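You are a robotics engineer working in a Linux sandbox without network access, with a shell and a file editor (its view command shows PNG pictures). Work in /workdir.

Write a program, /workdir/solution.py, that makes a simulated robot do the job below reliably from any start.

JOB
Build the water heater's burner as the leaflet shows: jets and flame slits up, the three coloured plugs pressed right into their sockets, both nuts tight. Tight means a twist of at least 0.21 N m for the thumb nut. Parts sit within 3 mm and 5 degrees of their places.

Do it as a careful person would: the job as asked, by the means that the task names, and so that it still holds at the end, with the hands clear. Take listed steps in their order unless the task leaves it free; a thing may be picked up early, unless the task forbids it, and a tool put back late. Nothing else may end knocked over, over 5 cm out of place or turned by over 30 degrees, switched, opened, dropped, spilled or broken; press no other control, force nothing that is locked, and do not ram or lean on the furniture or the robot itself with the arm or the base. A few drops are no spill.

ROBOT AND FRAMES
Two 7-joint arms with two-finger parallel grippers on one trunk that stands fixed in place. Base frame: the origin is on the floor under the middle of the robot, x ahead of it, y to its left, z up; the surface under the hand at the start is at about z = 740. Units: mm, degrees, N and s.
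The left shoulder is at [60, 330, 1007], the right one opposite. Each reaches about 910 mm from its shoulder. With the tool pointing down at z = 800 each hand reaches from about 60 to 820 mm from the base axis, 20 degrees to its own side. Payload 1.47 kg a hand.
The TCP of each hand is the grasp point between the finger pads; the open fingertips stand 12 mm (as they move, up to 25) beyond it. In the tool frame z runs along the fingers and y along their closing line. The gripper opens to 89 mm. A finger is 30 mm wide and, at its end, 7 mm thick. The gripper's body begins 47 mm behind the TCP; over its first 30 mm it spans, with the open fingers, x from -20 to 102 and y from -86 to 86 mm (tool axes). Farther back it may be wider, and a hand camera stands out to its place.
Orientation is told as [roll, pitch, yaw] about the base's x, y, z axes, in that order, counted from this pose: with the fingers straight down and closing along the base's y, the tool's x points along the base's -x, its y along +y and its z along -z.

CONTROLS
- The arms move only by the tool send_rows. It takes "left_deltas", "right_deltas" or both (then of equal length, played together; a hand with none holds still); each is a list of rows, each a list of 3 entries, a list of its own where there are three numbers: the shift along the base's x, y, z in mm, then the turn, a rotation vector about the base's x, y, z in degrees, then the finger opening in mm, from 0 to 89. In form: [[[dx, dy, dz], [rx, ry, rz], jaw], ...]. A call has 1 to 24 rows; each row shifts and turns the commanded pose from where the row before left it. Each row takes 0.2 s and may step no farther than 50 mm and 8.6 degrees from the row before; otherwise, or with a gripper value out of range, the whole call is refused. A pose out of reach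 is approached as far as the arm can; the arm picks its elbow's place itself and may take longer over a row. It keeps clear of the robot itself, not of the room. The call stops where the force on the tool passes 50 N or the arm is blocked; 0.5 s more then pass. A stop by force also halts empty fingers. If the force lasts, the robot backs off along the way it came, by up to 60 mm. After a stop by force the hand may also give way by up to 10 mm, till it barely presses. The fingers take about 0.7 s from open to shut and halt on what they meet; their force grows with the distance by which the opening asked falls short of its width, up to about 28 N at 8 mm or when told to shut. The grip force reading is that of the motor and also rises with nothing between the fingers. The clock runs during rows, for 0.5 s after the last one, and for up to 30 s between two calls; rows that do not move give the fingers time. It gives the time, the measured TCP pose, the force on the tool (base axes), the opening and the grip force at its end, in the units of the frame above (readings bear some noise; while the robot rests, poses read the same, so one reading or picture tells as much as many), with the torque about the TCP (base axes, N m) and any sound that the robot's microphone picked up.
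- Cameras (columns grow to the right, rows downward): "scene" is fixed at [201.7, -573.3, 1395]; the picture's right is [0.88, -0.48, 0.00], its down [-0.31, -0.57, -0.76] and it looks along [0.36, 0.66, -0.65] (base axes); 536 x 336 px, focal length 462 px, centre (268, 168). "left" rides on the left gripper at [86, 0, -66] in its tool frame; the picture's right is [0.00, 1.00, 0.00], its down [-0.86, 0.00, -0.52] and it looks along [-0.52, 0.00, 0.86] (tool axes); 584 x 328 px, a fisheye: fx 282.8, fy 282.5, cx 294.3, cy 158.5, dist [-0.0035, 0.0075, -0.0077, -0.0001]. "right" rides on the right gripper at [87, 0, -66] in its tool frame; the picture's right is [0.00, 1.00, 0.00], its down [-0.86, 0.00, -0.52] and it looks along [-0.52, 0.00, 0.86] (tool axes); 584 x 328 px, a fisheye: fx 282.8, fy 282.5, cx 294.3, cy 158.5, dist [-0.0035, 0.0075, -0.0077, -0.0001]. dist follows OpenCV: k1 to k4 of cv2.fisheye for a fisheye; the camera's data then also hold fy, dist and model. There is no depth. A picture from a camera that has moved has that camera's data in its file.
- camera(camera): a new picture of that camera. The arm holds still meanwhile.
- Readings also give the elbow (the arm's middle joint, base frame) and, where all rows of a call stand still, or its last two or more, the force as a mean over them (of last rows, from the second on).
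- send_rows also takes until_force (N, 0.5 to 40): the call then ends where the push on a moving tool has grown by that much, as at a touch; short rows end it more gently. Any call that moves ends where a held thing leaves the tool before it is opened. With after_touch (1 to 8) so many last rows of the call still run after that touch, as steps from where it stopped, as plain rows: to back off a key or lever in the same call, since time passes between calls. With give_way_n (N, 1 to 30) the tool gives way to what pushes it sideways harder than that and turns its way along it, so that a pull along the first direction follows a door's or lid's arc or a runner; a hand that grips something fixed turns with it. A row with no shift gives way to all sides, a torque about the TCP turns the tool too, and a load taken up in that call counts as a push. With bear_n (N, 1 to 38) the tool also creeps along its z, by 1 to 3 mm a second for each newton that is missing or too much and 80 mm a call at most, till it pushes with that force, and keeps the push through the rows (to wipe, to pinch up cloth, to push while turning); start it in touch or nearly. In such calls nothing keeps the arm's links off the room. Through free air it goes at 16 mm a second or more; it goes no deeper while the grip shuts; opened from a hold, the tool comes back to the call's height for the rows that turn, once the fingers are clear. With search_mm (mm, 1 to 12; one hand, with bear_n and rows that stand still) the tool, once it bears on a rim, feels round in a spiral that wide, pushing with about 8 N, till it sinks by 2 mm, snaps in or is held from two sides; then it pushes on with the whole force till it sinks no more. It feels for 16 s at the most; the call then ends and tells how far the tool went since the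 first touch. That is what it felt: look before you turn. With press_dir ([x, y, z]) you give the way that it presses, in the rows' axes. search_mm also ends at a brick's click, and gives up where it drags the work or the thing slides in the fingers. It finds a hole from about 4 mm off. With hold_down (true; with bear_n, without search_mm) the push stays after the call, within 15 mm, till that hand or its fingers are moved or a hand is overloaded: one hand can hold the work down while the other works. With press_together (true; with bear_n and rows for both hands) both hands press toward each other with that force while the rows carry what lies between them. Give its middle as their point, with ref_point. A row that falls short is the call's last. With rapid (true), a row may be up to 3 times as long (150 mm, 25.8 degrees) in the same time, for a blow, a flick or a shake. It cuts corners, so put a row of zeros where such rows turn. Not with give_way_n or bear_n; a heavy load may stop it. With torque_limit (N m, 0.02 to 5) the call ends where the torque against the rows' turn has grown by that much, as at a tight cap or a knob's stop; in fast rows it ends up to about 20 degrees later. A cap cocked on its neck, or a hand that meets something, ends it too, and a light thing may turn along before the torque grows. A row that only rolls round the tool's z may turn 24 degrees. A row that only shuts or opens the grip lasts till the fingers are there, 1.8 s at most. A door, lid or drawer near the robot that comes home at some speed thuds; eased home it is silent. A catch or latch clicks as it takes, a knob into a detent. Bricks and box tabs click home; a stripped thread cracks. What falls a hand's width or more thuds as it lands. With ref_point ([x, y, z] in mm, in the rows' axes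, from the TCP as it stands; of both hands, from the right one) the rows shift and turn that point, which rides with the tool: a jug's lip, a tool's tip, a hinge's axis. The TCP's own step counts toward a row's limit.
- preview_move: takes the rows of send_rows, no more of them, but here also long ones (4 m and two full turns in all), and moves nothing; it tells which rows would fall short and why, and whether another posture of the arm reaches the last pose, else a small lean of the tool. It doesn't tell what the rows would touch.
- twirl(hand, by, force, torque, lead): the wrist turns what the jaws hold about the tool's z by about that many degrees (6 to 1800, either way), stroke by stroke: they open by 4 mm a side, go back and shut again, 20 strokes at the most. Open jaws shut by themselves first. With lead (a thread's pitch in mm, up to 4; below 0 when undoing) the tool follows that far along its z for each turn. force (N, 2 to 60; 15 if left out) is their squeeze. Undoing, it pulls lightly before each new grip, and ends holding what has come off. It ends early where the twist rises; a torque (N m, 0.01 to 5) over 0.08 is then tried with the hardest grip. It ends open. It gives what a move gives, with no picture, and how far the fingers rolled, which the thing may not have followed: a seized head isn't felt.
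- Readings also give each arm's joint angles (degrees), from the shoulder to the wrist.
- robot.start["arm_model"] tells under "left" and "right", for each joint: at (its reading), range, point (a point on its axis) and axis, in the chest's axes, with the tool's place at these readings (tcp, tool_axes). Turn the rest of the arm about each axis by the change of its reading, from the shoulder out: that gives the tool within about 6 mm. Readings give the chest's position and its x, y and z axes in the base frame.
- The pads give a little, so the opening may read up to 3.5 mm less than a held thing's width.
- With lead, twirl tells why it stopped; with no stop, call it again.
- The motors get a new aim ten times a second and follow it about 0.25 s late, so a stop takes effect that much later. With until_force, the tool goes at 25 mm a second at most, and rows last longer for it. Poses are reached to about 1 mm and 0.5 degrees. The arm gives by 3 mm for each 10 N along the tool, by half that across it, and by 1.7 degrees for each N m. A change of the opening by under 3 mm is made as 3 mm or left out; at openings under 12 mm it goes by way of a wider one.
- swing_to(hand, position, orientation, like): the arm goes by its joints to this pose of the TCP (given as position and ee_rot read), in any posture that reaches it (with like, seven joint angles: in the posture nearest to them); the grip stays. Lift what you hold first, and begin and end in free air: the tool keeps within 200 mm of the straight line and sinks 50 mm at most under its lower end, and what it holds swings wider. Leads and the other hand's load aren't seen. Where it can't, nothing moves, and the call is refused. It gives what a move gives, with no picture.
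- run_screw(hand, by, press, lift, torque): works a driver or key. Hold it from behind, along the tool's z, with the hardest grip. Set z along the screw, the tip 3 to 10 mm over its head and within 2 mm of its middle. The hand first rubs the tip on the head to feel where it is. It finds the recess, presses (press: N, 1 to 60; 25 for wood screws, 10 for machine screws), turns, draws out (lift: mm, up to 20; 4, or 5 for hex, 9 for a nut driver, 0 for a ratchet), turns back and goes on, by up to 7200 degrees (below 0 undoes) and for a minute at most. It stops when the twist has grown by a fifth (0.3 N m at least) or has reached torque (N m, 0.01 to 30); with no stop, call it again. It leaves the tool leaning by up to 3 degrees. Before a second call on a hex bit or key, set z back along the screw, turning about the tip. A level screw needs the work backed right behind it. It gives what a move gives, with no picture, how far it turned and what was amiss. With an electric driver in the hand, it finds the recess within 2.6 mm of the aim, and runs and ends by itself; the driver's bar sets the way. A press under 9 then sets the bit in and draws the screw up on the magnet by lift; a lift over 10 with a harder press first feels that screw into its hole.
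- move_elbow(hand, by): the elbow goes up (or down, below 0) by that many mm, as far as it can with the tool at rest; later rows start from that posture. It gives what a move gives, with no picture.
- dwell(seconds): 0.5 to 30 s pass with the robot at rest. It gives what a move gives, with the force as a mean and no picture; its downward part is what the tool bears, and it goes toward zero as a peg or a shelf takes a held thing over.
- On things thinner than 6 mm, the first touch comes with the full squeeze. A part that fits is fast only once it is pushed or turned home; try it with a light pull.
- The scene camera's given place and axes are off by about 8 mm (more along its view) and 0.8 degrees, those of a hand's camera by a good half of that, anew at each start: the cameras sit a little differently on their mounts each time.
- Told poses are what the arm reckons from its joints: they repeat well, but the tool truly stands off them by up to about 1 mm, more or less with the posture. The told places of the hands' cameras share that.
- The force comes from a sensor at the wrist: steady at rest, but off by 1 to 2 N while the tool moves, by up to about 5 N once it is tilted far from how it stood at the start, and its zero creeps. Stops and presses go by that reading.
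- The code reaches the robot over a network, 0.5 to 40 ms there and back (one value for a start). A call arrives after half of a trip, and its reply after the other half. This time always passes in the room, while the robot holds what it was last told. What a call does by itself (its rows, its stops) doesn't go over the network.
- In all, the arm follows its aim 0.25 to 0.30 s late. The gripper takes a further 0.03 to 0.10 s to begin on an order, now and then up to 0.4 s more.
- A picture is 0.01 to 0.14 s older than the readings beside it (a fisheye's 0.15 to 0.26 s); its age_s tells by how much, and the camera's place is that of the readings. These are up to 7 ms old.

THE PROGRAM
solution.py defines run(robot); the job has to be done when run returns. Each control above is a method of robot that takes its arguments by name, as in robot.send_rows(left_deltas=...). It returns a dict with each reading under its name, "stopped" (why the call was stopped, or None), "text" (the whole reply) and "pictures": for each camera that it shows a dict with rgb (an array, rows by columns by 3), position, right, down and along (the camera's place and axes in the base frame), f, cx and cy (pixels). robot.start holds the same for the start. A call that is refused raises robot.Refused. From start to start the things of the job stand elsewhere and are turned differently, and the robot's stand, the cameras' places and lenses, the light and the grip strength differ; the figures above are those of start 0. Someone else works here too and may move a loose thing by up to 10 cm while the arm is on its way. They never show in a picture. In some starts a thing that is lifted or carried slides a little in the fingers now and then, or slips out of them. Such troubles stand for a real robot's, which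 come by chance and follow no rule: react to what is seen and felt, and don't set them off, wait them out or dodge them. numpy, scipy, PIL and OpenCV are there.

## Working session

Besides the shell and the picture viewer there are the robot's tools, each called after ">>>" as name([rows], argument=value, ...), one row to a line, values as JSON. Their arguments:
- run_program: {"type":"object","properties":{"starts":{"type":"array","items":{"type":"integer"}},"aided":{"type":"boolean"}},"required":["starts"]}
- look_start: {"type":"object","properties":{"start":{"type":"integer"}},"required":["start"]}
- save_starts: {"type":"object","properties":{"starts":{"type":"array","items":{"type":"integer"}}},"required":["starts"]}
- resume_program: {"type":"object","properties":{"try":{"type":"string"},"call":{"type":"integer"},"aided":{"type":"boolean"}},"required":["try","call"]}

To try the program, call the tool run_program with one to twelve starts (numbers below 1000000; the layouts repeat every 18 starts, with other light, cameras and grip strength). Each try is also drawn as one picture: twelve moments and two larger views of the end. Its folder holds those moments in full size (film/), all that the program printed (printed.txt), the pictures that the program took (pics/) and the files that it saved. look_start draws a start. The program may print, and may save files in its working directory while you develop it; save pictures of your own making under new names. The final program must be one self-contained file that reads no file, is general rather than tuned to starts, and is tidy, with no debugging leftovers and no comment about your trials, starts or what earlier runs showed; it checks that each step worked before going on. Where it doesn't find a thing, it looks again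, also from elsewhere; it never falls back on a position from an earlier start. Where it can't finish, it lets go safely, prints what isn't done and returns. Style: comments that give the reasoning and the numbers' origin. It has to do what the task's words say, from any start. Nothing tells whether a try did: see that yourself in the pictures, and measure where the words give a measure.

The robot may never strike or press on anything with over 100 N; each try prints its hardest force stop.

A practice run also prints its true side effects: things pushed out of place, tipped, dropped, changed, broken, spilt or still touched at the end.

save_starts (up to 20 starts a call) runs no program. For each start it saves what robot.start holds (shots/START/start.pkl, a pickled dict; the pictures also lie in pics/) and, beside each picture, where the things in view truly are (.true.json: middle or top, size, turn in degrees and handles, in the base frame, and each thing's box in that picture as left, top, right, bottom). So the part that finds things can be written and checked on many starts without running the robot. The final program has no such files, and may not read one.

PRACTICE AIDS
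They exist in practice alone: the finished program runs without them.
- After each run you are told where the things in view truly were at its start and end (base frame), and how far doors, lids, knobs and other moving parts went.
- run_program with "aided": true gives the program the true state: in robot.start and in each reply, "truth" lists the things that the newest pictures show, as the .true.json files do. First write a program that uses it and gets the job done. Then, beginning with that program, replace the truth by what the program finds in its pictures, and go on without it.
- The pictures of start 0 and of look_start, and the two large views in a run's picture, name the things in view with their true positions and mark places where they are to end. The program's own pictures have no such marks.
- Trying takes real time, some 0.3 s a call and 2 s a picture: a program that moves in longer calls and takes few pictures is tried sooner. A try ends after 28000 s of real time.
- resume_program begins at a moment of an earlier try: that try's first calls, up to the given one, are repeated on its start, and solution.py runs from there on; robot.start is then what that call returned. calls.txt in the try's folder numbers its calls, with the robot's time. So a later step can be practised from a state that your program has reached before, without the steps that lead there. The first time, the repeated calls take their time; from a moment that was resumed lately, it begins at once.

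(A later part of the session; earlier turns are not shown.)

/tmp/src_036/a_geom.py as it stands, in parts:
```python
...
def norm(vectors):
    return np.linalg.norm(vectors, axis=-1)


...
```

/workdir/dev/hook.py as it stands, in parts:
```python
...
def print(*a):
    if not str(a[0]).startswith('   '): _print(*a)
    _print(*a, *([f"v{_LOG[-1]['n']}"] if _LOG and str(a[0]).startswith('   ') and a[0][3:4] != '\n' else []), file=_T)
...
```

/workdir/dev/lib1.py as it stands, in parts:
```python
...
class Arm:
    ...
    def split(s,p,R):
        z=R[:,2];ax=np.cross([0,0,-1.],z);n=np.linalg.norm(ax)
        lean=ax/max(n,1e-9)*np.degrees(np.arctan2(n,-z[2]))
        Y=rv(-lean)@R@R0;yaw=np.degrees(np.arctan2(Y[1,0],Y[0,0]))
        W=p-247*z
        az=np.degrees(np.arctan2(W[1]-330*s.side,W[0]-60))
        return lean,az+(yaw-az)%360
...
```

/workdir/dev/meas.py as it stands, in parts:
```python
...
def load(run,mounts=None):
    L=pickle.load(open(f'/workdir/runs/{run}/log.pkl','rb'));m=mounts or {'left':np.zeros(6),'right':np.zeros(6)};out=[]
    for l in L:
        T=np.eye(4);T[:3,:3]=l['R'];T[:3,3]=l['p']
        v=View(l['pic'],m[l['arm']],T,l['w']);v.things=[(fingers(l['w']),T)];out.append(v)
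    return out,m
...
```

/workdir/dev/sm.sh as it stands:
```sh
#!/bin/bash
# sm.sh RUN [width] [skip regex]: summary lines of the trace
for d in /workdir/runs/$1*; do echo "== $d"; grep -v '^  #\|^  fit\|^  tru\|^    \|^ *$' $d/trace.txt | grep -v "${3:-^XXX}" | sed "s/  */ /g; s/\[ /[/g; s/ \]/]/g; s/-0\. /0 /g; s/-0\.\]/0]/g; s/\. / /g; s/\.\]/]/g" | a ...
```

>>> run_program(starts=[2016,2017,2018,2019,2020,2021,2022,2023,2024])

```text
start 2016: the program ran to its end; ended at 1306 s after 643 calls; force stops 0; side effects: none; picture: runs/036_start2016/film.png
truly, at the start (base frame, mm): burner frame middle [482.0, -1.0, 794.0], turned 163.0 degrees; jet manifold middle [677.0, -31.0, 753.0], turned -87.0 degrees; burner bar middle [474.0, 246.0, 775.0], turned -86.0 degrees; burner bar middle [476.0, 212.0, 775.0], turned -86.0 degrees; burner bar middle [479.0, 179.0, 775.0], turned -86.0 degrees; burner bar middle [593.0, -170.0, 775.0], turned -94.0 degrees; burner bar middle [591.0, -204.0, 775.0], turned -94.0 degrees; burner bar middle [588.0, -238.0, 775.0], turned -94.0 degrees; clamp strap middle [791.0, 0.0, 756.0], turned -90.0 degrees; thumb nut middle [586.0, 187.0, 747.0], turned -3.0 degrees; thumb nut middle [685.0, 122.0, 747.0], turned -138.0 degrees; pilot nozzle middle [386.0, -179.0, 747.0], turned 122.0 degrees; spark plug middle [732.0, -26.0, 747.0], turned 60.0 degrees; flame probe middle [493.0, -178.0, 747.0], turned -73.0 degrees; vinegar bottle middle [498.0, 360.0, 793.0], turned -90.0 degrees; slotted block middle [476.0, 212.0, 751.0], turned -86.0 degrees
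truly, at the end (base frame, mm): burner frame middle [481.0, -1.0, 794.0], turned 163.0 degrees; jet manifold middle [475.0, -18.0, 757.0], turned -17.0 degrees; burner bar middle [404.0, 4.0, 799.0], turned 163.0 degrees; burner bar middle [461.0, -13.0, 799.0], turned 163.0 degrees; burner bar middle [518.0, -32.0, 799.0], turned 163.0 degrees; burner bar middle [547.0, -41.0, 799.0], turned -17.0 degrees; burner bar middle [490.0, -23.0, 799.0], turned -17.0 degrees; burner bar middle [433.0, -5.0, 799.0], turned -18.0 degrees; clamp strap middle [475.0, -19.0, 832.0], turned 162.0 degrees; thumb nut middle [368.0, 16.0, 843.0], turned -94.0 degrees; thumb nut middle [584.0, -52.0, 843.0], turned -92.0 degrees; pilot nozzle middle [500.0, 57.0, 807.0], turned 144.0 degrees; spark plug middle [538.0, 45.0, 807.0], turned 141.0 degrees; flame probe middle [461.0, 69.0, 807.0], turned 159.0 degrees; pepper pot middle [388.0, 365.0, 769.0], turned 90.0 degrees; cruet stand middle [448.0, 525.0, 756.0], turned -90.0 degrees
The burner is built.
real s 1066

start 2017: the program ran to its end; ended at 1441 s after 732 calls; force stops 0; side effects: none; picture: runs/036_start2017/film.png
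truly, at the start (base frame, mm): burner frame middle [552.0, -51.0, 794.0], turned -109.0 degrees; jet manifold middle [743.0, -78.0, 753.0], turned 58.0 degrees; burner bar middle [540.0, 213.0, 775.0], turned -85.0 degrees; burner bar middle [543.0, 179.0, 775.0], turned -85.0 degrees; burner bar middle [546.0, 146.0, 775.0], turned -85.0 degrees; burner bar middle [633.0, -224.0, 775.0], turned -90.0 degrees; burner bar middle [633.0, -258.0, 775.0], turned -90.0 degrees; burner bar middle [633.0, -292.0, 775.0], turned -90.0 degrees; clamp strap middle [841.0, -50.0, 756.0], turned -90.0 degrees; thumb nut middle [657.0, 288.0, 747.0], turned 1.0 degrees; thumb nut middle [713.0, 58.0, 747.0], turned -78.0 degrees; pilot nozzle middle [823.0, -241.0, 747.0], turned 150.0 degrees; spark plug middle [713.0, -212.0, 747.0], turned 90.0 degrees; flame probe middle [514.0, -263.0, 747.0], turned 146.0 degrees; pepper pot middle [438.0, 315.0, 769.0], turned 90.0 degrees; slotted block middle [543.0, 179.0, 751.0], turned -85.0 degrees
truly, at the end (base frame, mm): burner frame middle [551.0, -52.0, 794.0], turned -109.0 degrees; jet manifold middle [567.0, -57.0, 757.0], turned 71.0 degrees; burner bar middle [573.0, -43.0, 799.0], turned -109.0 degrees; burner bar middle [583.0, -15.0, 799.0], turned -109.0 degrees; burner bar middle [592.0, 13.0, 799.0], turned -109.0 degrees; burner bar middle [563.0, -72.0, 799.0], turned 71.0 degrees; burner bar middle [553.0, -100.0, 799.0], turned -109.0 degrees; burner bar middle [544.0, -129.0, 799.0], turned -109.0 degrees; clamp strap middle [567.0, -58.0, 832.0], turned -109.0 degrees; thumb nut middle [531.0, -164.0, 843.0], turned -47.0 degrees; thumb nut middle [605.0, 49.0, 843.0], turned -168.0 degrees; pilot nozzle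 middle [493.0, -32.0, 807.0], turned 132.0 degrees; spark plug middle [506.0, 6.0, 807.0], turned 82.0 degrees; flame probe middle [480.0, -69.0, 807.0], turned -97.0 degrees; cruet stand middle [498.0, 475.0, 756.0], turned -90.0 degrees; pepper pot middle [438.0, 315.0, 769.0], turned 90.0 degrees
bar 4: the part did not come up (stopped in row 6 (right hand): the held thing left the tool; the commanded pose is now the measured one)
The burner is built.
real s 1335

start 2018: the program ran to its end; ended at 1439 s after 707 calls; force stops 0; side effects: none; picture: runs/036_start2018/film.png
truly, at the start (base frame, mm): burner frame middle [485.0, -97.0, 794.0], turned -173.0 degrees; jet manifold middle [669.0, -28.0, 753.0], turned -101.0 degrees; burner bar middle [506.0, 125.0, 775.0], turned -86.0 degrees; burner bar middle [508.0, 91.0, 775.0], turned -86.0 degrees; burner bar middle [510.0, 57.0, 775.0], turned -86.0 degrees; burner bar middle [491.0, -244.0, 775.0], turned -69.0 degrees; burner bar middle [503.0, -276.0, 775.0], turned -69.0 degrees; burner bar middle [515.0, -308.0, 775.0], turned -69.0 degrees; clamp strap middle [792.0, -39.0, 756.0], turned -86.0 degrees; thumb nut middle [619.0, 119.0, 747.0], turned 140.0 degrees; thumb nut middle [608.0, 55.0, 747.0], turned -53.0 degrees; pilot nozzle middle [630.0, -321.0, 747.0], turned 72.0 degrees; spark plug middle [779.0, -276.0, 747.0], turned 175.0 degrees; flame probe middle [729.0, -169.0, 747.0], turned 118.0 degrees; slotted block middle [508.0, 91.0, 751.0], turned -86.0 degrees; vinegar bottle middle [498.0, 310.0, 793.0], turned -90.0 degrees
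truly, at the end (base frame, mm): burner frame middle [484.0, -97.0, 794.0], turned -173.0 degrees; jet manifold middle [486.0, -115.0, 757.0], turned -173.0 degrees; burner bar middle [501.0, -113.0, 799.0], turned -173.0 degrees; burner bar middle [531.0, -109.0, 799.0], turned -173.0 degrees; burner bar middle [561.0, -106.0, 799.0], turned -173.0 degrees; burner bar middle [471.0, -117.0, 799.0], turned -173.0 degrees; burner bar middle [441.0, -120.0, 799.0], turned -173.0 degrees; burner bar middle [412.0, -124.0, 799.0], turned 7.0 degrees; clamp strap middle [486.0, -114.0, 832.0], turned 7.0 degrees; thumb nut middle [374.0, -128.0, 843.0], turned -103.0 degrees; thumb nut middle [599.0, -102.0, 843.0], turned -28.0 degrees; pilot nozzle middle [477.0, -36.0, 807.0], turned 120.0 degrees; spark plug middle [517.0, -32.0, 807.0], turned 57.0 degrees; flame probe middle [437.0, -41.0, 807.0], turned 100.0 degrees; cruet stand middle [448.0, 475.0, 756.0], turned -90.0 degrees; cruet handle middle [593.0, 475.0, 826.0], turned 90.0 degrees
clamp strap: the hand was stopped on its way (stopped in row 16 (right hand): the held thing left the tool; the commanded pose is now the measured one)
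The burner is built.
real s 1275

start 2019: the program ran to its end; ended at 1524 s after 759 calls; force stops 0; side effects: none; picture: runs/036_start2019/film.png
truly, at the start (base frame, mm): burner frame middle [502.0, 25.0, 794.0], turned 8.0 degrees; jet manifold middle [730.0, 50.0, 753.0], turned -90.0 degrees; burner bar middle [536.0, 297.0, 775.0], turned -72.0 degrees; burner bar middle [546.0, 265.0, 775.0], turned -72.0 degrees; burner bar middle [556.0, 232.0, 775.0], turned -72.0 degrees; burner bar middle [528.0, -118.0, 775.0], turned -78.0 degrees; burner bar middle [535.0, -151.0, 775.0], turned -78.0 degrees; burner bar middle [542.0, -184.0, 775.0], turned -78.0 degrees; clamp strap middle [786.0, 58.0, 756.0], turned -95.0 degrees; thumb nut middle [795.0, 306.0, 747.0], turned -2.0 degrees; thumb nut middle [721.0, 206.0, 747.0], turned -66.0 degrees; pilot nozzle middle [685.0, -52.0, 747.0], turned 89.0 degrees; spark plug middle [644.0, -146.0, 747.0], turned -142.0 degrees; flame probe middle [683.0, 58.0, 747.0], turned 132.0 degrees; filter housing middle [553.0, -300.0, 793.0], turned 90.0 degrees; slotted block middle [535.0, -151.0, 751.0], turned -78.0 degrees
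truly, at the end (base frame, mm): burner frame middle [502.0, 26.0, 794.0], turned 8.0 degrees; jet manifold middle [499.0, 44.0, 757.0], turned 8.0 degrees; burner bar middle [573.0, 54.0, 799.0], turned 8.0 degrees; burner bar middle [544.0, 50.0, 799.0], turned -172.0 degrees; burner bar middle [514.0, 45.0, 799.0], turned 8.0 degrees; burner bar middle [425.0, 34.0, 799.0], turned -172.0 degrees; burner bar middle [455.0, 38.0, 799.0], turned 8.0 degrees; burner bar middle [484.0, 42.0, 799.0], turned 8.0 degrees; clamp strap middle [500.0, 43.0, 832.0], turned 8.0 degrees; thumb nut middle [611.0, 58.0, 843.0], turned 167.0 degrees; thumb nut middle [387.0, 28.0, 843.0], turned 54.0 degrees; pilot nozzle middle [510.0, -35.0, 807.0], turned -113.0 degrees; spark plug middle [470.0, -40.0, 807.0], turned 20.0 degrees; flame probe middle [549.0, -30.0, 807.0], turned -42.0 degrees; pepper pot middle [388.0, 415.0, 769.0], turned 90.0 degrees; cruet stand middle [448.0, 575.0, 756.0], turned -90.0 degrees
bar 2: the part did not come up (stopped in row 6 (right hand): the held thing left the tool; the commanded pose is now the measured one)
The burner is built.
real s 1437

start 2020: the program ran to its end; ended at 1317 s after 675 calls; force stops 0; side effects: none; picture: runs/036_start2020/film.png
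truly, at the start (base frame, mm): burner frame middle [517.0, -166.0, 794.0], turned 18.0 degrees; jet manifold middle [736.0, -140.0, 753.0], turned -94.0 degrees; burner bar middle [474.0, 86.0, 775.0], turned -115.0 degrees; burner bar middle [459.0, 55.0, 775.0], turned -115.0 degrees; burner bar middle [445.0, 25.0, 775.0], turned -115.0 degrees; burner bar middle [596.0, -371.0, 775.0], turned -90.0 degrees; burner bar middle [596.0, -405.0, 775.0], turned -90.0 degrees; burner bar middle [596.0, -439.0, 775.0], turned -90.0 degrees; clamp strap middle [807.0, -147.0, 756.0], turned -89.0 degrees; thumb nut middle [615.0, 87.0, 747.0], turned 53.0 degrees; thumb nut middle [702.0, 27.0, 747.0], turned 86.0 degrees; pilot nozzle middle [769.0, -309.0, 747.0], turned -8.0 degrees; spark plug middle [857.0, -389.0, 747.0], turned 146.0 degrees; flame probe middle [761.0, -379.0, 747.0], turned 106.0 degrees; slotted block middle [459.0, 55.0, 751.0], turned -115.0 degrees; vinegar bottle middle [498.0, 210.0, 793.0], turned -90.0 degrees
truly, at the end (base frame, mm): burner frame middle [518.0, -166.0, 794.0], turned 17.0 degrees; jet manifold middle [513.0, -149.0, 757.0], turned -163.0 degrees; burner bar middle [498.0, -153.0, 799.0], turned -163.0 degrees; burner bar middle [469.0, -162.0, 799.0], turned -163.0 degrees; burner bar middle [441.0, -171.0, 799.0], turned -163.0 degrees; burner bar middle [527.0, -145.0, 799.0], turned 17.0 degrees; burner bar middle [555.0, -135.0, 799.0], turned 17.0 degrees; burner bar middle [584.0, -127.0, 799.0], turned 17.0 degrees; clamp strap middle [512.0, -149.0, 832.0], turned -163.0 degrees; thumb nut middle [620.0, -116.0, 843.0], turned 86.0 degrees; thumb nut middle [404.0, -182.0, 843.0], turned 121.0 degrees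; pilot nozzle middle [535.0, -224.0, 807.0], turned -12.0 degrees; spark plug middle [497.0, -236.0, 807.0], turned 28.0 degrees; flame probe middle [574.0, -213.0, 807.0], turned -47.0 degrees; filter housing middle [553.0, -500.0, 793.0], turned 90.0 degrees; cruet stand middle [448.0, 375.0, 756.0], turned -90.0 degrees
The burner is built.
real s 1066

start 2021: the program ran to its end; ended at 1225 s after 602 calls; force stops 0; side effects: none; picture: runs/036_start2021/film.png
truly, at the start (base frame, mm): burner frame middle [428.0, -113.0, 794.0], turned 22.0 degrees; jet manifold middle [679.0, -95.0, 753.0], turned -91.0 degrees; burner bar middle [444.0, 151.0, 775.0], turned -117.0 degrees; burner bar middle [429.0, 120.0, 775.0], turned -117.0 degrees; burner bar middle [413.0, 90.0, 775.0], turned -117.0 degrees; burner bar middle [437.0, -272.0, 775.0], turned -87.0 degrees; burner bar middle [438.0, -306.0, 775.0], turned -87.0 degrees; burner bar middle [440.0, -340.0, 775.0], turned -87.0 degrees; clamp strap middle [731.0, -173.0, 756.0], turned -90.0 degrees; thumb nut middle [688.0, 155.0, 747.0], turned 124.0 degrees; thumb nut middle [577.0, 83.0, 747.0], turned 162.0 degrees; pilot nozzle middle [609.0, -92.0, 747.0], turned 77.0 degrees; spark plug middle [641.0, -220.0, 747.0], turned 11.0 degrees; flame probe middle [631.0, -24.0, 747.0], turned 104.0 degrees; slotted block middle [429.0, 120.0, 751.0], turned -117.0 degrees; vinegar bottle middle [448.0, 260.0, 793.0], turned -90.0 degrees
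truly, at the end (base frame, mm): burner frame middle [427.0, -114.0, 794.0], turned 23.0 degrees; jet manifold middle [419.0, -98.0, 757.0], turned 23.0 degrees; burner bar middle [405.0, -103.0, 799.0], turned -157.0 degrees; burner bar middle [378.0, -115.0, 799.0], turned 23.0 degrees; burner bar middle [350.0, -127.0, 799.0], turned -157.0 degrees; burner bar middle [434.0, -92.0, 799.0], turned 23.0 degrees; burner bar middle [461.0, -80.0, 799.0], turned 23.0 degrees; burner bar middle [488.0, -69.0, 799.0], turned 23.0 degrees; clamp strap middle [419.0, -98.0, 832.0], turned 23.0 degrees; thumb nut middle [524.0, -53.0, 843.0], turned -158.0 degrees; thumb nut middle [316.0, -142.0, 843.0], turned -161.0 degrees; pilot nozzle middle [451.0, -170.0, 807.0], turned 24.0 degrees; spark plug middle [414.0, -186.0, 807.0], turned 37.0 degrees; flame probe middle [487.0, -155.0, 807.0], turned -19.0 degrees; cruet handle middle [543.0, 425.0, 826.0], turned 90.0 degrees; filter housing middle [503.0, -450.0, 793.0], turned 90.0 degrees
The burner is built.
real s 1093

start 2022: the program ran to its end; ended at 1228 s after 604 calls; force stops 0; side effects: none; picture: runs/036_start2022/film.png
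truly, at the start (base frame, mm): burner frame middle [573.0, 56.0, 794.0], turned -89.0 degrees; jet manifold middle [686.0, 46.0, 753.0], turned -93.0 degrees; burner bar middle [521.0, 288.0, 775.0], turned -88.0 degrees; burner bar middle [523.0, 254.0, 775.0], turned -88.0 degrees; burner bar middle [524.0, 220.0, 775.0], turned -88.0 degrees; burner bar middle [481.0, -110.0, 775.0], turned -85.0 degrees; burner bar middle [484.0, -144.0, 775.0], turned -85.0 degrees; burner bar middle [487.0, -178.0, 775.0], turned -85.0 degrees; clamp strap middle [741.0, 105.0, 756.0], turned -88.0 degrees; thumb nut middle [709.0, 279.0, 747.0], turned -149.0 degrees; thumb nut middle [643.0, 263.0, 747.0], turned 37.0 degrees; pilot nozzle middle [797.0, -169.0, 747.0], turned 161.0 degrees; spark plug middle [716.0, -140.0, 747.0], turned -50.0 degrees; flame probe middle [596.0, -200.0, 747.0], turned -98.0 degrees; filter housing middle [503.0, -300.0, 793.0], turned 90.0 degrees; slotted block middle [484.0, -144.0, 751.0], turned -85.0 degrees
truly, at the end (base frame, mm): burner frame middle [572.0, 55.0, 794.0], turned -89.0 degrees; jet manifold middle [589.0, 56.0, 757.0], turned 91.0 degrees; burner bar middle [591.0, -20.0, 799.0], turned -89.0 degrees; burner bar middle [590.0, 10.0, 799.0], turned -89.0 degrees; burner bar middle [589.0, 40.0, 799.0], turned -89.0 degrees; burner bar middle [588.0, 130.0, 799.0], turned 91.0 degrees; burner bar middle [588.0, 100.0, 799.0], turned 91.0 degrees; burner bar middle [589.0, 70.0, 799.0], turned 91.0 degrees; clamp strap middle [589.0, 55.0, 832.0], turned 91.0 degrees; thumb nut middle [591.0, -58.0, 843.0], turned 87.0 degrees; thumb nut middle [588.0, 168.0, 843.0], turned -80.0 degrees; pilot nozzle middle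 [510.0, 54.0, 807.0], turned 154.0 degrees; spark plug middle [510.0, 94.0, 807.0], turned 156.0 degrees; flame probe middle [511.0, 14.0, 807.0], turned 178.0 degrees; pepper pot middle [338.0, 415.0, 769.0], turned 90.0 degrees; cruet handle middle [543.0, 575.0, 826.0], turned 90.0 degrees
The burner is built.
real s 1068

start 2023: the program ran to its end; ended at 1269 s after 617 calls; force stops 0; side effects: none; picture: runs/036_start2023/film.png
truly, at the start (base frame, mm): burner frame middle [525.0, 51.0, 794.0], turned -85.0 degrees; jet manifold middle [657.0, 77.0, 753.0], turned -78.0 degrees; burner bar middle [521.0, 296.0, 775.0], turned -117.0 degrees; burner bar middle [506.0, 265.0, 775.0], turned -117.0 degrees; burner bar middle [490.0, 235.0, 775.0], turned -117.0 degrees; burner bar middle [480.0, -154.0, 775.0], turned -91.0 degrees; burner bar middle [479.0, -188.0, 775.0], turned -91.0 degrees; burner bar middle [479.0, -222.0, 775.0], turned -91.0 degrees; clamp strap middle [734.0, 54.0, 756.0], turned -89.0 degrees; thumb nut middle [730.0, 253.0, 747.0], turned 88.0 degrees; thumb nut middle [605.0, 255.0, 747.0], turned 87.0 degrees; pilot nozzle middle [731.0, -123.0, 747.0], turned -53.0 degrees; spark plug middle [748.0, -215.0, 747.0], turned -38.0 degrees; flame probe middle [625.0, -244.0, 747.0], turned 4.0 degrees; slotted block middle [479.0, -188.0, 751.0], turned -91.0 degrees; filter housing middle [503.0, -300.0, 793.0], turned 90.0 degrees
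truly, at the end (base frame, mm): burner frame middle [524.0, 51.0, 794.0], turned -84.0 degrees; jet manifold middle [541.0, 52.0, 757.0], turned 95.0 degrees; burner bar middle [548.0, -22.0, 799.0], turned 96.0 degrees; burner bar middle [546.0, 8.0, 799.0], turned -84.0 degrees; burner bar middle [543.0, 38.0, 799.0], turned -84.0 degrees; burner bar middle [534.0, 128.0, 799.0], turned -84.0 degrees; burner bar middle [537.0, 97.0, 799.0], turned -84.0 degrees; burner bar middle [540.0, 68.0, 799.0], turned -84.0 degrees; clamp strap middle [541.0, 52.0, 832.0], turned 96.0 degrees; thumb nut middle [530.0, 165.0, 843.0], turned -159.0 degrees; thumb nut middle [552.0, -60.0, 843.0], turned -25.0 degrees; pilot nozzle middle [463.0, 45.0, 807.0], turned -115.0 degrees; spark plug middle [459.0, 85.0, 807.0], turned 120.0 degrees; flame probe middle [467.0, 5.0, 807.0], turned 155.0 degrees; pepper pot middle [338.0, 415.0, 769.0], turned 90.0 degrees; cruet handle middle [543.0, 575.0, 826.0], turned 90.0 degrees
The burner is built.
real s 1040

start 2024: the program ran to its end; ended at 1281 s after 640 calls; force stops 0; side effects: none; picture: runs/036_start2024/film.png
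truly, at the start (base frame, mm): burner frame middle [469.0, -94.0, 794.0], turned -173.0 degrees; jet manifold middle [644.0, -32.0, 753.0], turned -87.0 degrees; burner bar middle [465.0, 229.0, 775.0], turned -84.0 degrees; burner bar middle [469.0, 196.0, 775.0], turned -84.0 degrees; burner bar middle [472.0, 162.0, 775.0], turned -84.0 degrees; burner bar middle [547.0, -259.0, 775.0], turned -92.0 degrees; burner bar middle [546.0, -293.0, 775.0], turned -92.0 degrees; burner bar middle [545.0, -327.0, 775.0], turned -92.0 degrees; clamp strap middle [734.0, -39.0, 756.0], turned -94.0 degrees; thumb nut middle [674.0, 182.0, 747.0], turned -30.0 degrees; thumb nut middle [589.0, 109.0, 747.0], turned 90.0 degrees; pilot nozzle middle [464.0, -232.0, 747.0], turned -79.0 degrees; spark plug middle [676.0, -187.0, 747.0], turned -73.0 degrees; flame probe middle [721.0, -264.0, 747.0], turned 149.0 degrees; slotted block middle [469.0, 196.0, 751.0], turned -84.0 degrees; vinegar bottle middle [448.0, 310.0, 793.0], turned -90.0 degrees
truly, at the end (base frame, mm): burner frame middle [469.0, -94.0, 794.0], turned -173.0 degrees; jet manifold middle [471.0, -111.0, 757.0], turned -173.0 degrees; burner bar middle [486.0, -109.0, 799.0], turned -173.0 degrees; burner bar middle [515.0, -105.0, 799.0], turned -173.0 degrees; burner bar middle [545.0, -102.0, 799.0], turned -173.0 degrees; burner bar middle [456.0, -114.0, 799.0], turned 7.0 degrees; burner bar middle [427.0, -117.0, 799.0], turned 7.0 degrees; burner bar middle [397.0, -121.0, 799.0], turned 7.0 degrees; clamp strap middle [471.0, -112.0, 832.0], turned 7.0 degrees; thumb nut middle [359.0, -125.0, 843.0], turned -132.0 degrees; thumb nut middle [583.0, -98.0, 843.0], turned -108.0 degrees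; pilot nozzle middle [462.0, -33.0, 807.0], turned 102.0 degrees; spark plug middle [501.0, -28.0, 807.0], turned 58.0 degrees; flame probe middle [422.0, -38.0, 807.0], turned 85.0 degrees; cruet handle middle [543.0, 475.0, 826.0], turned 90.0 degrees; cruet stand middle [398.0, 475.0, 756.0], turned -90.0 degrees
The burner is built.
real s 1092
```

```bash
cd /workdir; cat > dev/marg.py <<'E'
import glob,re,sys,collections,numpy as np
R=collections.defaultdict(list)
num=lambda s:[float(x) for x in re.findall(r'-?\d+\.?\d*',s)]
for f in sorted(sum((glob.glob(f'/workdir/runs/{r}*/trace.txt') for r in sys.argv[1:]),[])):
    run=f.split('/')[-2].replace('start','');step='';pecks=0
    for l in open(f):
        if l[0] not in ' \n' and ':' not in l: step=l.split()[-2] if l.split()[-1].isdigit() else l.split()[-1] if 'plug' not in l else l.split()[0]
        w=l.split()
        if not w: continue
        if w[0]=='pick': v=num(l);R['pick match '+step].append((v[4],run));R['pick -move '+step].append((-np.hypot(v[0],v[1]),run))
        if w[0]=='held': v=num(l);R['held match '+step].append((v[3],run));pecks=0
        if w[0]=='confirm': v=num(l);R['confirm match '+step].append((v[6],run));R['confirm -off '+step].append((-np.linalg.norm(np.array(v[:3])/[3,3,7]),run));R['confirm -rot '+step].append((-np.linalg.norm(v[3:6]),run))
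        if w[0]=='fit' and w[1]=='check_frame': R['frame match'].append((float(w[5]),run))
        if w[0]=='survey': R['survey'].append((float(w[-2]),run))
        if w[0]=='touch':
            pecks+=1
            if pecks>1: R['-pecks '+step].pop()
            R['-pecks '+step].append((-pecks,run))
        if w[0]=='turned': R['turned'].append((float(w[1]),run));R['-turned'].append((-float(w[1]),run))
for k in sorted(R):
    v=sorted(R[k]);print(f'{k:24}n{len(v):4} med {v[len(v)//2][0]:.2f} |',' '.join(f'{a:.2f}@{b}' for a,b in v[:3]))
E
python3 dev/marg.py 034 035 036; grep -h "seek" runs/036*/trace.txt | sed 's/  */ /g'
```

```text
-pecks bar              n 165 med -1.00 | -1.00@034_108 -1.00@034_108 -1.00@034_108
-pecks blue             n  28 med -1.00 | -16.00@034_108 -5.00@034_109 -5.00@034_116
-pecks manifold         n  28 med -1.00 | -5.00@034_108 -1.00@034_109 -1.00@034_110
-pecks nut              n  54 med -1.00 | -5.00@034_110 -5.00@034_113 -5.00@035_121
-pecks red              n  28 med -1.00 | -6.00@034_111 -5.00@035_122 -4.00@034_116
-pecks strap            n  27 med -1.00 | -5.00@034_108 -5.00@034_110 -2.00@035_125
-pecks white            n  28 med -1.00 | -16.00@034_115 -15.00@034_108 -15.00@034_113
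-turned                 n  54 med -2181.00 | -2334.00@036_2023 -2219.00@036_2023 -2218.00@035_123
confirm -off bar        n 165 med -0.37 | -0.86@035_119 -0.84@036_2019 -0.83@035_119
confirm -off manifold   n  28 med -0.28 | -0.44@034_112 -0.43@036_2023 -0.42@036_2019
confirm -off strap      n  27 med -0.23 | -0.41@036_2016 -0.37@035_114 -0.33@034_115
confirm -rot bar        n 165 med -0.73 | -1.90@035_119 -1.76@034_111 -1.59@036_2016
confirm -rot manifold   n  28 med -1.17 | -2.26@036_2020 -2.17@036_2021 -1.84@036_2023
confirm -rot strap      n  27 med -0.37 | -1.36@034_112 -1.00@036_2022 -0.95@036_2017
confirm match bar       n 165 med 0.68 | 0.51@035_123 0.51@036_2016 0.52@035_118
confirm match manifold  n  28 med 0.68 | 0.60@034_111 0.62@036_2021 0.62@036_2022
confirm match strap     n  27 med 0.65 | 0.57@035_122 0.58@036_2022 0.59@036_2017
frame match             n 936 med 0.61 | 0.40@036_2017 0.43@034_113 0.43@036_2016
held match bar          n 502 med 0.56 | 0.22@034_114 0.28@034_108 0.30@034_112
held match blue         n 108 med 0.67 | 0.21@035_119 0.22@035_121 0.25@035_121
held match manifold     n  84 med 0.56 | 0.35@034_111 0.35@036_2017 0.39@035_119
held match nut          n 193 med 0.63 | 0.24@034_115 0.26@034_115 0.26@035_114
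held match red          n 118 med 0.65 | 0.23@035_119 0.25@034_115 0.32@035_121
held match strap        n 100 med 0.64 | 0.16@034_108 0.21@034_108 0.27@035_119
held match white        n 122 med 0.52 | 0.14@035_124 0.15@034_112 0.18@035_124
pick -move bar          n 174 med -0.81 | -4.88@036_2017 -3.41@035_121 -2.91@034_109
pick -move blue         n  42 med -1.22 | -4.96@034_115 -4.66@034_116 -4.08@035_125
pick -move manifold     n  28 med -0.61 | -2.37@036_2020 -2.27@035_118 -1.87@036_2024
pick -move nut          n  73 med -0.67 | -2.77@035_118 -2.40@035_118 -2.27@035_122
pick -move red          n  45 med -1.42 | -14.47@034_108 -12.43@036_2023 -11.32@034_115
pick -move strap        n  38 med -1.40 | -6.02@036_2016 -4.36@034_109 -3.62@036_2020
pick -move white        n  47 med -1.65 | -12.80@035_118 -10.82@034_116 -6.99@035_125
pick match bar          n 174 med 0.43 | 0.29@034_109 0.30@035_120 0.30@036_2016
pick match blue         n  42 med 0.44 | 0.28@034_115 0.28@035_121 0.32@035_118
pick match manifold     n  28 med 0.52 | 0.36@036_2017 0.43@035_121 0.44@036_2022
pick match nut          n  73 med 0.59 | 0.28@034_115 0.29@034_115 0.29@034_115
pick match red          n  45 med 0.47 | 0.39@034_112 0.39@035_122 0.40@035_118
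pick match strap        n  38 med 0.57 | 0.43@035_123 0.45@035_121 0.46@034_111
pick match white        n  47 med 0.49 | 0.29@035_119 0.36@035_118 0.40@034_109
survey                  n  50 med 0.53 | 0.39@036_2019 0.41@035_121 0.45@034_112
turned                  n  54 med 2181.00 | 2146.00@036_2019 2147.00@034_111 2148.00@035_122
 seek [ 633.6 -226.2 775.8] [ 633.4 -224.4 774.9] 1 0.46 v499
 seek [604.7 10.6 744. ] [604.1 10.3 744.4] 1 0.59 v606
 seek [ 531.1 -151.7 775.1] [ 531.1 -151.6 775.2] 0 0.54 v439
```

```bash
cd /workdir; for r in 035_start119 036_start2019; do grep -h "confirm" runs/$r/trace.txt | sed 's/  */ /g' | tr '\n' '|'; echo; done; dev/sm.sh 034_start108 900 | grep "^white\|^blue\|^jet"; dev/sm.sh 034_start113 900 | grep "^white"; grep -h "fit calibrate" runs/034_start108/trace.txt | cut -c1-200; python3 - <<'E'
import pickle,numpy as np,glob
np.set_printoptions(precision=2,suppress=True)
for r in ('034_start108','034_start113','034_start115','035_start119','036_start2019','036_start2016'):
    L=pickle.load(open(f'/workdir/runs/{r}/log.pkl','rb'));print(r,{l['arm']:l['camera']['mount'] for l in L})
E
```

```text
 confirm [-0.1 0.2 -0.8] [ 0.1 -1.5 0.3] 0.71 v119| confirm [ 0.5 0.9 -0.1] [ 0.7 -0.1 0.2] 0.56 v368| confirm [-0.8 -0.6 2.1] [-0.5 0.5 -0. ] 0.58 v403| confirm [0.6 1.1 1.8] [ 0.6 -0.6 -0. ] 0.75 v434| confirm [-0. -0.3 6. ] [-0.7 0.9 -0.2] 0.7 v474| confirm [0.8 0.8 5.2] [ 0.4 -0.4 -0.3] 0.7 v506| confirm [-1.2 -0.6 -3.3] [0.6 1.8 0.1] 0.77 v539| confirm [ 0.3 -0.3 1.2] [ 0. -0.4 0. ] 0.69 v575|
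 confirm [-0.8 0.9 0.9] [1. 0.7 0. ] 0.66 v118| confirm [-0.5 0.6 4.2] [-0.7 0.2 -0.1] 0.64 v356| confirm [-0.5 1.6 2.2] [0.6 0.2 0. ] 0.74 v473| confirm [-0.6 1.5 2.4] [ 0.6 0.5 -0.2] 0.76 v510| confirm [-0.7 1.6 3. ] [ 0.8 0.3 -0.1] 0.75 v541| confirm [-0.3 0.4 -2. ] [-0.1 -0.6 -0.3] 0.53 v579| confirm [-0.3 -0.1 5.8] [-1.5 -0. -0.1] 0.7 v612| confirm [ 0.8 -0.2 0.6] [0. 0.2 0.1] 0.71 v668|
jet manifold | plan R 18 0 True 15 v84 | pick [0.2 -0.2 0] 0.1 0.56 v93 | held [-0.2 0.8 -1.5] 0.44 v99 | held [-0.1 0.7 -2.5] 0.51 v103 | held [-0.6 0.3 -0.1] 0.47 v107 | touch 10.5 v107 | touch 10.2 v107 | touch 11.9 v107 | touch 6.9 v107 | touch 0.7 v107 | confirm [0.7 0.8 -0.5] [1.1 -1.2 0.1] 0.72 v143
white plug | plan R 15.0 0 True 50 v143 | pick [-0.4 -0.7 0] 0.7 0.5 v150 | held [0.3 0.3 -0.7] 0.38 v156 | held [0.1 0.1 1.1] 0.34 v160 | held [0.2 0 1.1] 0.3 v164 | touch 13.6 v164 | touch 15.1 v164 | touch 15.3 v164 | touch 15.1 v164 | touch 12.5 v164 | touch 13.2 v164 | touch 14.3 v164 | touch 14.3 v164 | touch 15.1 v164 | touch 15.1 v164 | touch 14.8 v164 | touch 15.1 v164 | touch 14.9 v164 | touch 14.8 v164 | touch 5.1 v164
blue plug | plan R 15.0 0 True 50 v164 | pick [-0.2 -0.3 0] 0.7 0.44 v279 | held [0.7 0 -0.4] 0.75 v285 | held [0.1 0 0.6] 0.33 v290 | held [-0.3 -0.1 0.4] 0.36 v294 | touch 14.0 v294 | touch 14.4 v294 | touch 14.5 v294 | touch 14.9 v294 | touch 12.8 v294 | touch 12.3 v294 | touch 13.7 v294 | touch 13.5 v294 | touch 14.9 v294 | touch 14.9 v294 | touch 14.9 v294 | touch 15.0 v294 | touch 15.0 v294 | touch 14.6 v294 | touch 14.6 v294 | touch 4.9 v294
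white plug | plan R 60 0 False 0 v117 | pick [0.3 -0.9 0] 0.6 0.61 v123 | held [-0.6 0.3 2.6] 0.57 v129 | held [-0.5 0.1 1.8] 0.54 v133 | plan R 15.0 0 True 50 v133 | pick [5 0.5 0] 0.6 0.44 v145 | held [0.4 -0.4 0.6] 0.61 v151 | held [0.4 0.1 0.3] 0.36 v155 | held [0.4 0.1 0.1] 0.51 v159 | touch 14.6 v159 | touch 14.7 v159 | touch 14.8 v159 | touch 14.1 v159 | touch 12.9 v159 | touch 14.1 v159 | touch 14.7 v159 | touch 14.6 v159 | touch 14.4 v159 | touch 14.6 v159 | touch 14.7 v159 | touch 14.7 v159 | touch 13.9 v159 | touch 13.4 v159 | touch 4.7 v159
  fit calibrate frame v[67, 70, 73, 15, 18, 12] match 0.66 moved [0.7 0.7 0. ] rot [ 0.   0.  -0.1] at [477.  -18.1 740. ]
  fit calibrate frame v[67, 70, 73, 15, 18, 12] match 0.66 moved [ 0. -0.  0.] rot [ 0.  0. -0.] at [477.  -18.1 740. ]
  fit calibrate frame v[78, 81, 84, 43, 46, 40] match 0.65 moved [-0.1 -0.4  0. ] rot [ 0.  0. -0.] at [476.9 -18.5 740. ]
  fit calibrate frame v[78, 81, 84, 43, 46, 40] match 0.66 moved [-0.  0.  0.] rot [0. 0. 0.] at [476.9 -18.4 740. ]
034_start108 {'left': array([-2.19,  0.28,  5.92,  0.16,  0.06,  0.13]), 'right': array([ 0.42,  4.12,  0.8 , -0.33,  0.91,  0.23])}
034_start113 {'left': array([ 6.42, -0.56, -4.77, -0.32,  0.26, -0.03]), 'right': array([-4.3 , -2.95,  2.51, -0.36, -0.12,  0.43])}
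034_start115 {'left': array([-2.92, -1.47,  4.99,  0.31,  0.57,  0.43]), 'right': array([-2.64,  2.72,  3.05,  0.2 ,  0.33, -0.47])}
035_start119 {'left': array([-2.14, -4.11, -0.54, -0.07, -0.06, -0.17]), 'right': array([-0.4 ,  8.89, -4.46, -0.04,  0.09,  0.19])}
036_start2019 {'left': array([ 4.09,  2.53, -4.2 , -0.64,  0.52,  0.02]), 'right': array([ 1.33, -3.19,  3.41, -0.05, -0.67,  0.28])}
036_start2016 {'left': array([-2.86, -2.69, -5.95, -0.21,  0.02, -0.26]), 'right': array([  4.18,  -1.28, -14.56,  -0.69,  -0.13,  -0.26])}
```

```bash
cd /workdir && ls && ls src dev && wc -l src/*.py && grep -n "PECKS" -B8 -A6 src/h_job.py | head -120
```

```text
dev
pics
runs
shots
solution.py
src
start0
trace.txt
dev:
build.py
bundle.py
cal.pkl
col.py
drops.py
ed.py
final.py
hook.py
kin.py
leaf.py
lg.py
lib0.py
lib1.py
logm.py
map0.pkl
map1.pkl
map10.pkl
map11.pkl
map12.pkl
map13.pkl
map14.pkl
map15.pkl
map16.pkl
map17.pkl
map2.pkl
map3.pkl
map4.pkl
map5.pkl
map6.pkl
map7.pkl
map8.pkl
map9.pkl
marg.py
meas.py
mk_resume.py
mont.py
slides.py
sm.sh
snaps.py
state.py
survey_sol.py
sv.py
t_find.py
t_frame.py
t_held.py
t_ins.py
t_ins2.py
t_lost.py
t_map.py
t_map2.py
t_plan.py
t_re.py
t_sits.py
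t_slide.py
t_way.py
tr.sh
unused.py
v0.py
v_hand.py
v_lost.py
v_map.py
v_parts.py
x_collect.py
x_dims.py
x_drops.py
x_hand.py
x_joint.py
x_prev.py
x_test.py

src:
a_geom.py
b_parts.py
c_view.py
d_find.py
d_lost.py
e_map.py
f_arm.py
g_plan.py
h_job.py
   161 src/a_geom.py
    76 src/b_parts.py
   187 src/c_view.py
   187 src/d_find.py
   119 src/d_lost.py
    78 src/e_map.py
   171 src/f_arm.py
   343 src/g_plan.py
   612 src/h_job.py
  1934 total
27-         *[Step(f"bar {n + 1}", BARS, shift(x, 0, SLOT_BOTTOM), (90, 270), 20.5, 9) for n, x in enumerate(SLOTS)],
28-         Step("clamp strap", STRAPS, shift(z=POST_TOP), (0, 180), STUD_TOP - POST_TOP, 9),
29-         *[Step(f"thumb nut {n + 1}", NUTS, shift(x, 0, POST_TOP + 9), range(0, 360, 45), STUD_TOP - POST_TOP - 9, 2.7)
30-           for n, x in enumerate((-STUD_X, STUD_X))]]
31-# Camera places over one half of the table, 410 mm up: close enough together that several see each point.
32-SURVEY = ((400, 390), (400, 220), (400, 50), (580, 50), (580, 220), (580, 390), (760, 390), (760, 220), (760, 50))
33-SURVEY_SHIFTS = ((0, 0), (-50, 60), (-20, -50))  # each new survey looks from elsewhere
34-# Where a part is tried, from its aim: a hole takes it from about 0.6 mm off, and the aim is good to 2 mm.
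35:PECKS = [(0, 0), *circle(0, 0, 0, 1.1, 6)[:, :2], (0, 0), *circle(0, 0, 0, 2.2, 12)[:, :2], (0, 0)]
36-SOLID = [FRAME, *(kind.shape for kind in PARTS)]
37-TRIES = 8  # at one step: enough to look twice, clear the way, and have the part slip again
38-TUG = 6.0  # newtons: no part weighs over 2, and the frame would come up at about 13
39-CLOSE_UP = (5, 3, 2, 1.3, 1, 1)  # search widths in pixels; from close by a millimetre is two of them
40-SEEN = 0.35  # a shape that is there matches by 0.5 or more
41-
--
425-        self.travel(arm, tool_at(arrival))
426-        for level in (step.entry + 8, step.entry + 3):
427-            view = arm.look()
428-            self.check_load(arm, view)
429-            frame = self.check_frame(view)
430-            if not arm.go(tool_at(level), 5, until_force=10):
431-                raise Mishap(f"the hand was stopped above the burner ({arm.stopped})")
432-        rim = step.entry
433:        for offset in PECKS:
434-            arm.settle(shift(*offset) @ tool_at(step.entry + 3))
435-            arm.go(shift(z=-3 - height()) @ arm.tool, 1.5, until_force=7)
436-            print("   touch", round(height(), 1))
437-            if not self.still_holds(arm):
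438-                break
439-            if height() < rim - step.sink:
```

```bash
cd /workdir && cat dev/final.py dev/build.py dev/ed.py && grep -n "def sits" -A32 src/*.py
```

```text
# final.py: src without the debug lines -> solution.py
import glob,re
s=''.join(open(f).read() for f in sorted(glob.glob('/workdir/src/*.py')))
s=''.join(l for l in s.splitlines(True) if not l.lstrip().startswith('print("   ') and not l.rstrip().endswith('# debug'))
open('/workdir/solution.py','w').write(s)
import glob,sys
# build.py [extra.py ...] : src modules (+ dev extras) -> solution.py
args=sys.argv[1:];mods=None
if args and args[0].startswith('-'): mods=args.pop(0)[1:]
s=''.join(open(f).read() for f in sorted(glob.glob('/workdir/src/*.py')) if not mods or f.split('/')[-1][0] in mods)
for a in args: s+='\n\n'+open(a).read()
open('/workdir/solution.py','w').write(s)
def sub(f,a,b):
    f='/workdir/src/'+f if '/' not in f else f
    s=open(f).read(); assert s.count(a)==1,(f,a,s.count(a)); open(f,'w').write(s.replace(a,b))
def between(f,a,b,new):
    f='/workdir/src/'+f if '/' not in f else f
    s=open(f).read(); i=s.index(a); j=s.index(b,i) if b else len(s); open(f,'w').write(s[:i]+new+s[j:])
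src/h_job.py:445:    def sits(self, arm, thing, place):
src/h_job.py-446-        """Whether a part is seen in its place. Seen from above, its height is twice as doubtful as the rest."""
src/h_job.py-447-        view = arm.look()
src/h_job.py-448-        goal = self.check_frame(view) @ place
src/h_job.py-449-        hiding = [self.frame, *self.built]
src/h_job.py-450-        pose, match = fit(thing.shape, goal, [view], (2, 2, 3, 2, 2, 2), others=hiding, widths=CLOSE_UP)
src/h_job.py-451-        print("   confirm", (pose - goal)[:3, 3], rotvec(pose @ inv(goal)), round(match, 2))
src/h_job.py-452-        return match > SEEN and norm((pose - goal)[:3, 3] / [3, 3, 7]) < 1 and gap(pose, goal)[1] < 3.5
src/h_job.py-453-
src/h_job.py-454-    def seat(self, arm, step, place, home):
src/h_job.py-455-        """Makes fast a part that has found its way in. A plug is heard to snap and a nut is felt to come
src/h_job.py-456-        tight; the other parts just lie there, so they are looked at, and taken out again if they lie badly."""
src/h_job.py-457-        thing = self.load
src/h_job.py-458-        wrist = arm.joints[6]
src/h_job.py-459-        if step.kind is NUTS:
src/h_job.py-460-            self.tighten(arm)
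src/h_job.py-461-            self.release(arm)
src/h_job.py-462-            arm.roll_to(wrist)
src/h_job.py-463-        elif step.kind.name in SOCKETS:
src/h_job.py-464-            self.snap_home(arm, home)
src/h_job.py-465-            self.release(arm)
src/h_job.py-466-        else:
src/h_job.py-467-            arm.press(8)
src/h_job.py-468-            arm.press(0)
src/h_job.py-469-            grip = arm.tool, arm.held, arm.width
src/h_job.py-470-            self.release(arm)
src/h_job.py-471-            if not self.sits(arm, thing, place):
src/h_job.py-472-                self.take(arm, thing, *grip)
src/h_job.py-473-                raise Mishap("the part does not sit in its place")
src/h_job.py-474-        self.built[thing], self.done[step] = place, thing
src/h_job.py-475-        thing.pose = self.frame.pose @ place
src/h_job.py-476-
src/h_job.py-477-    def choose(self, step):
```

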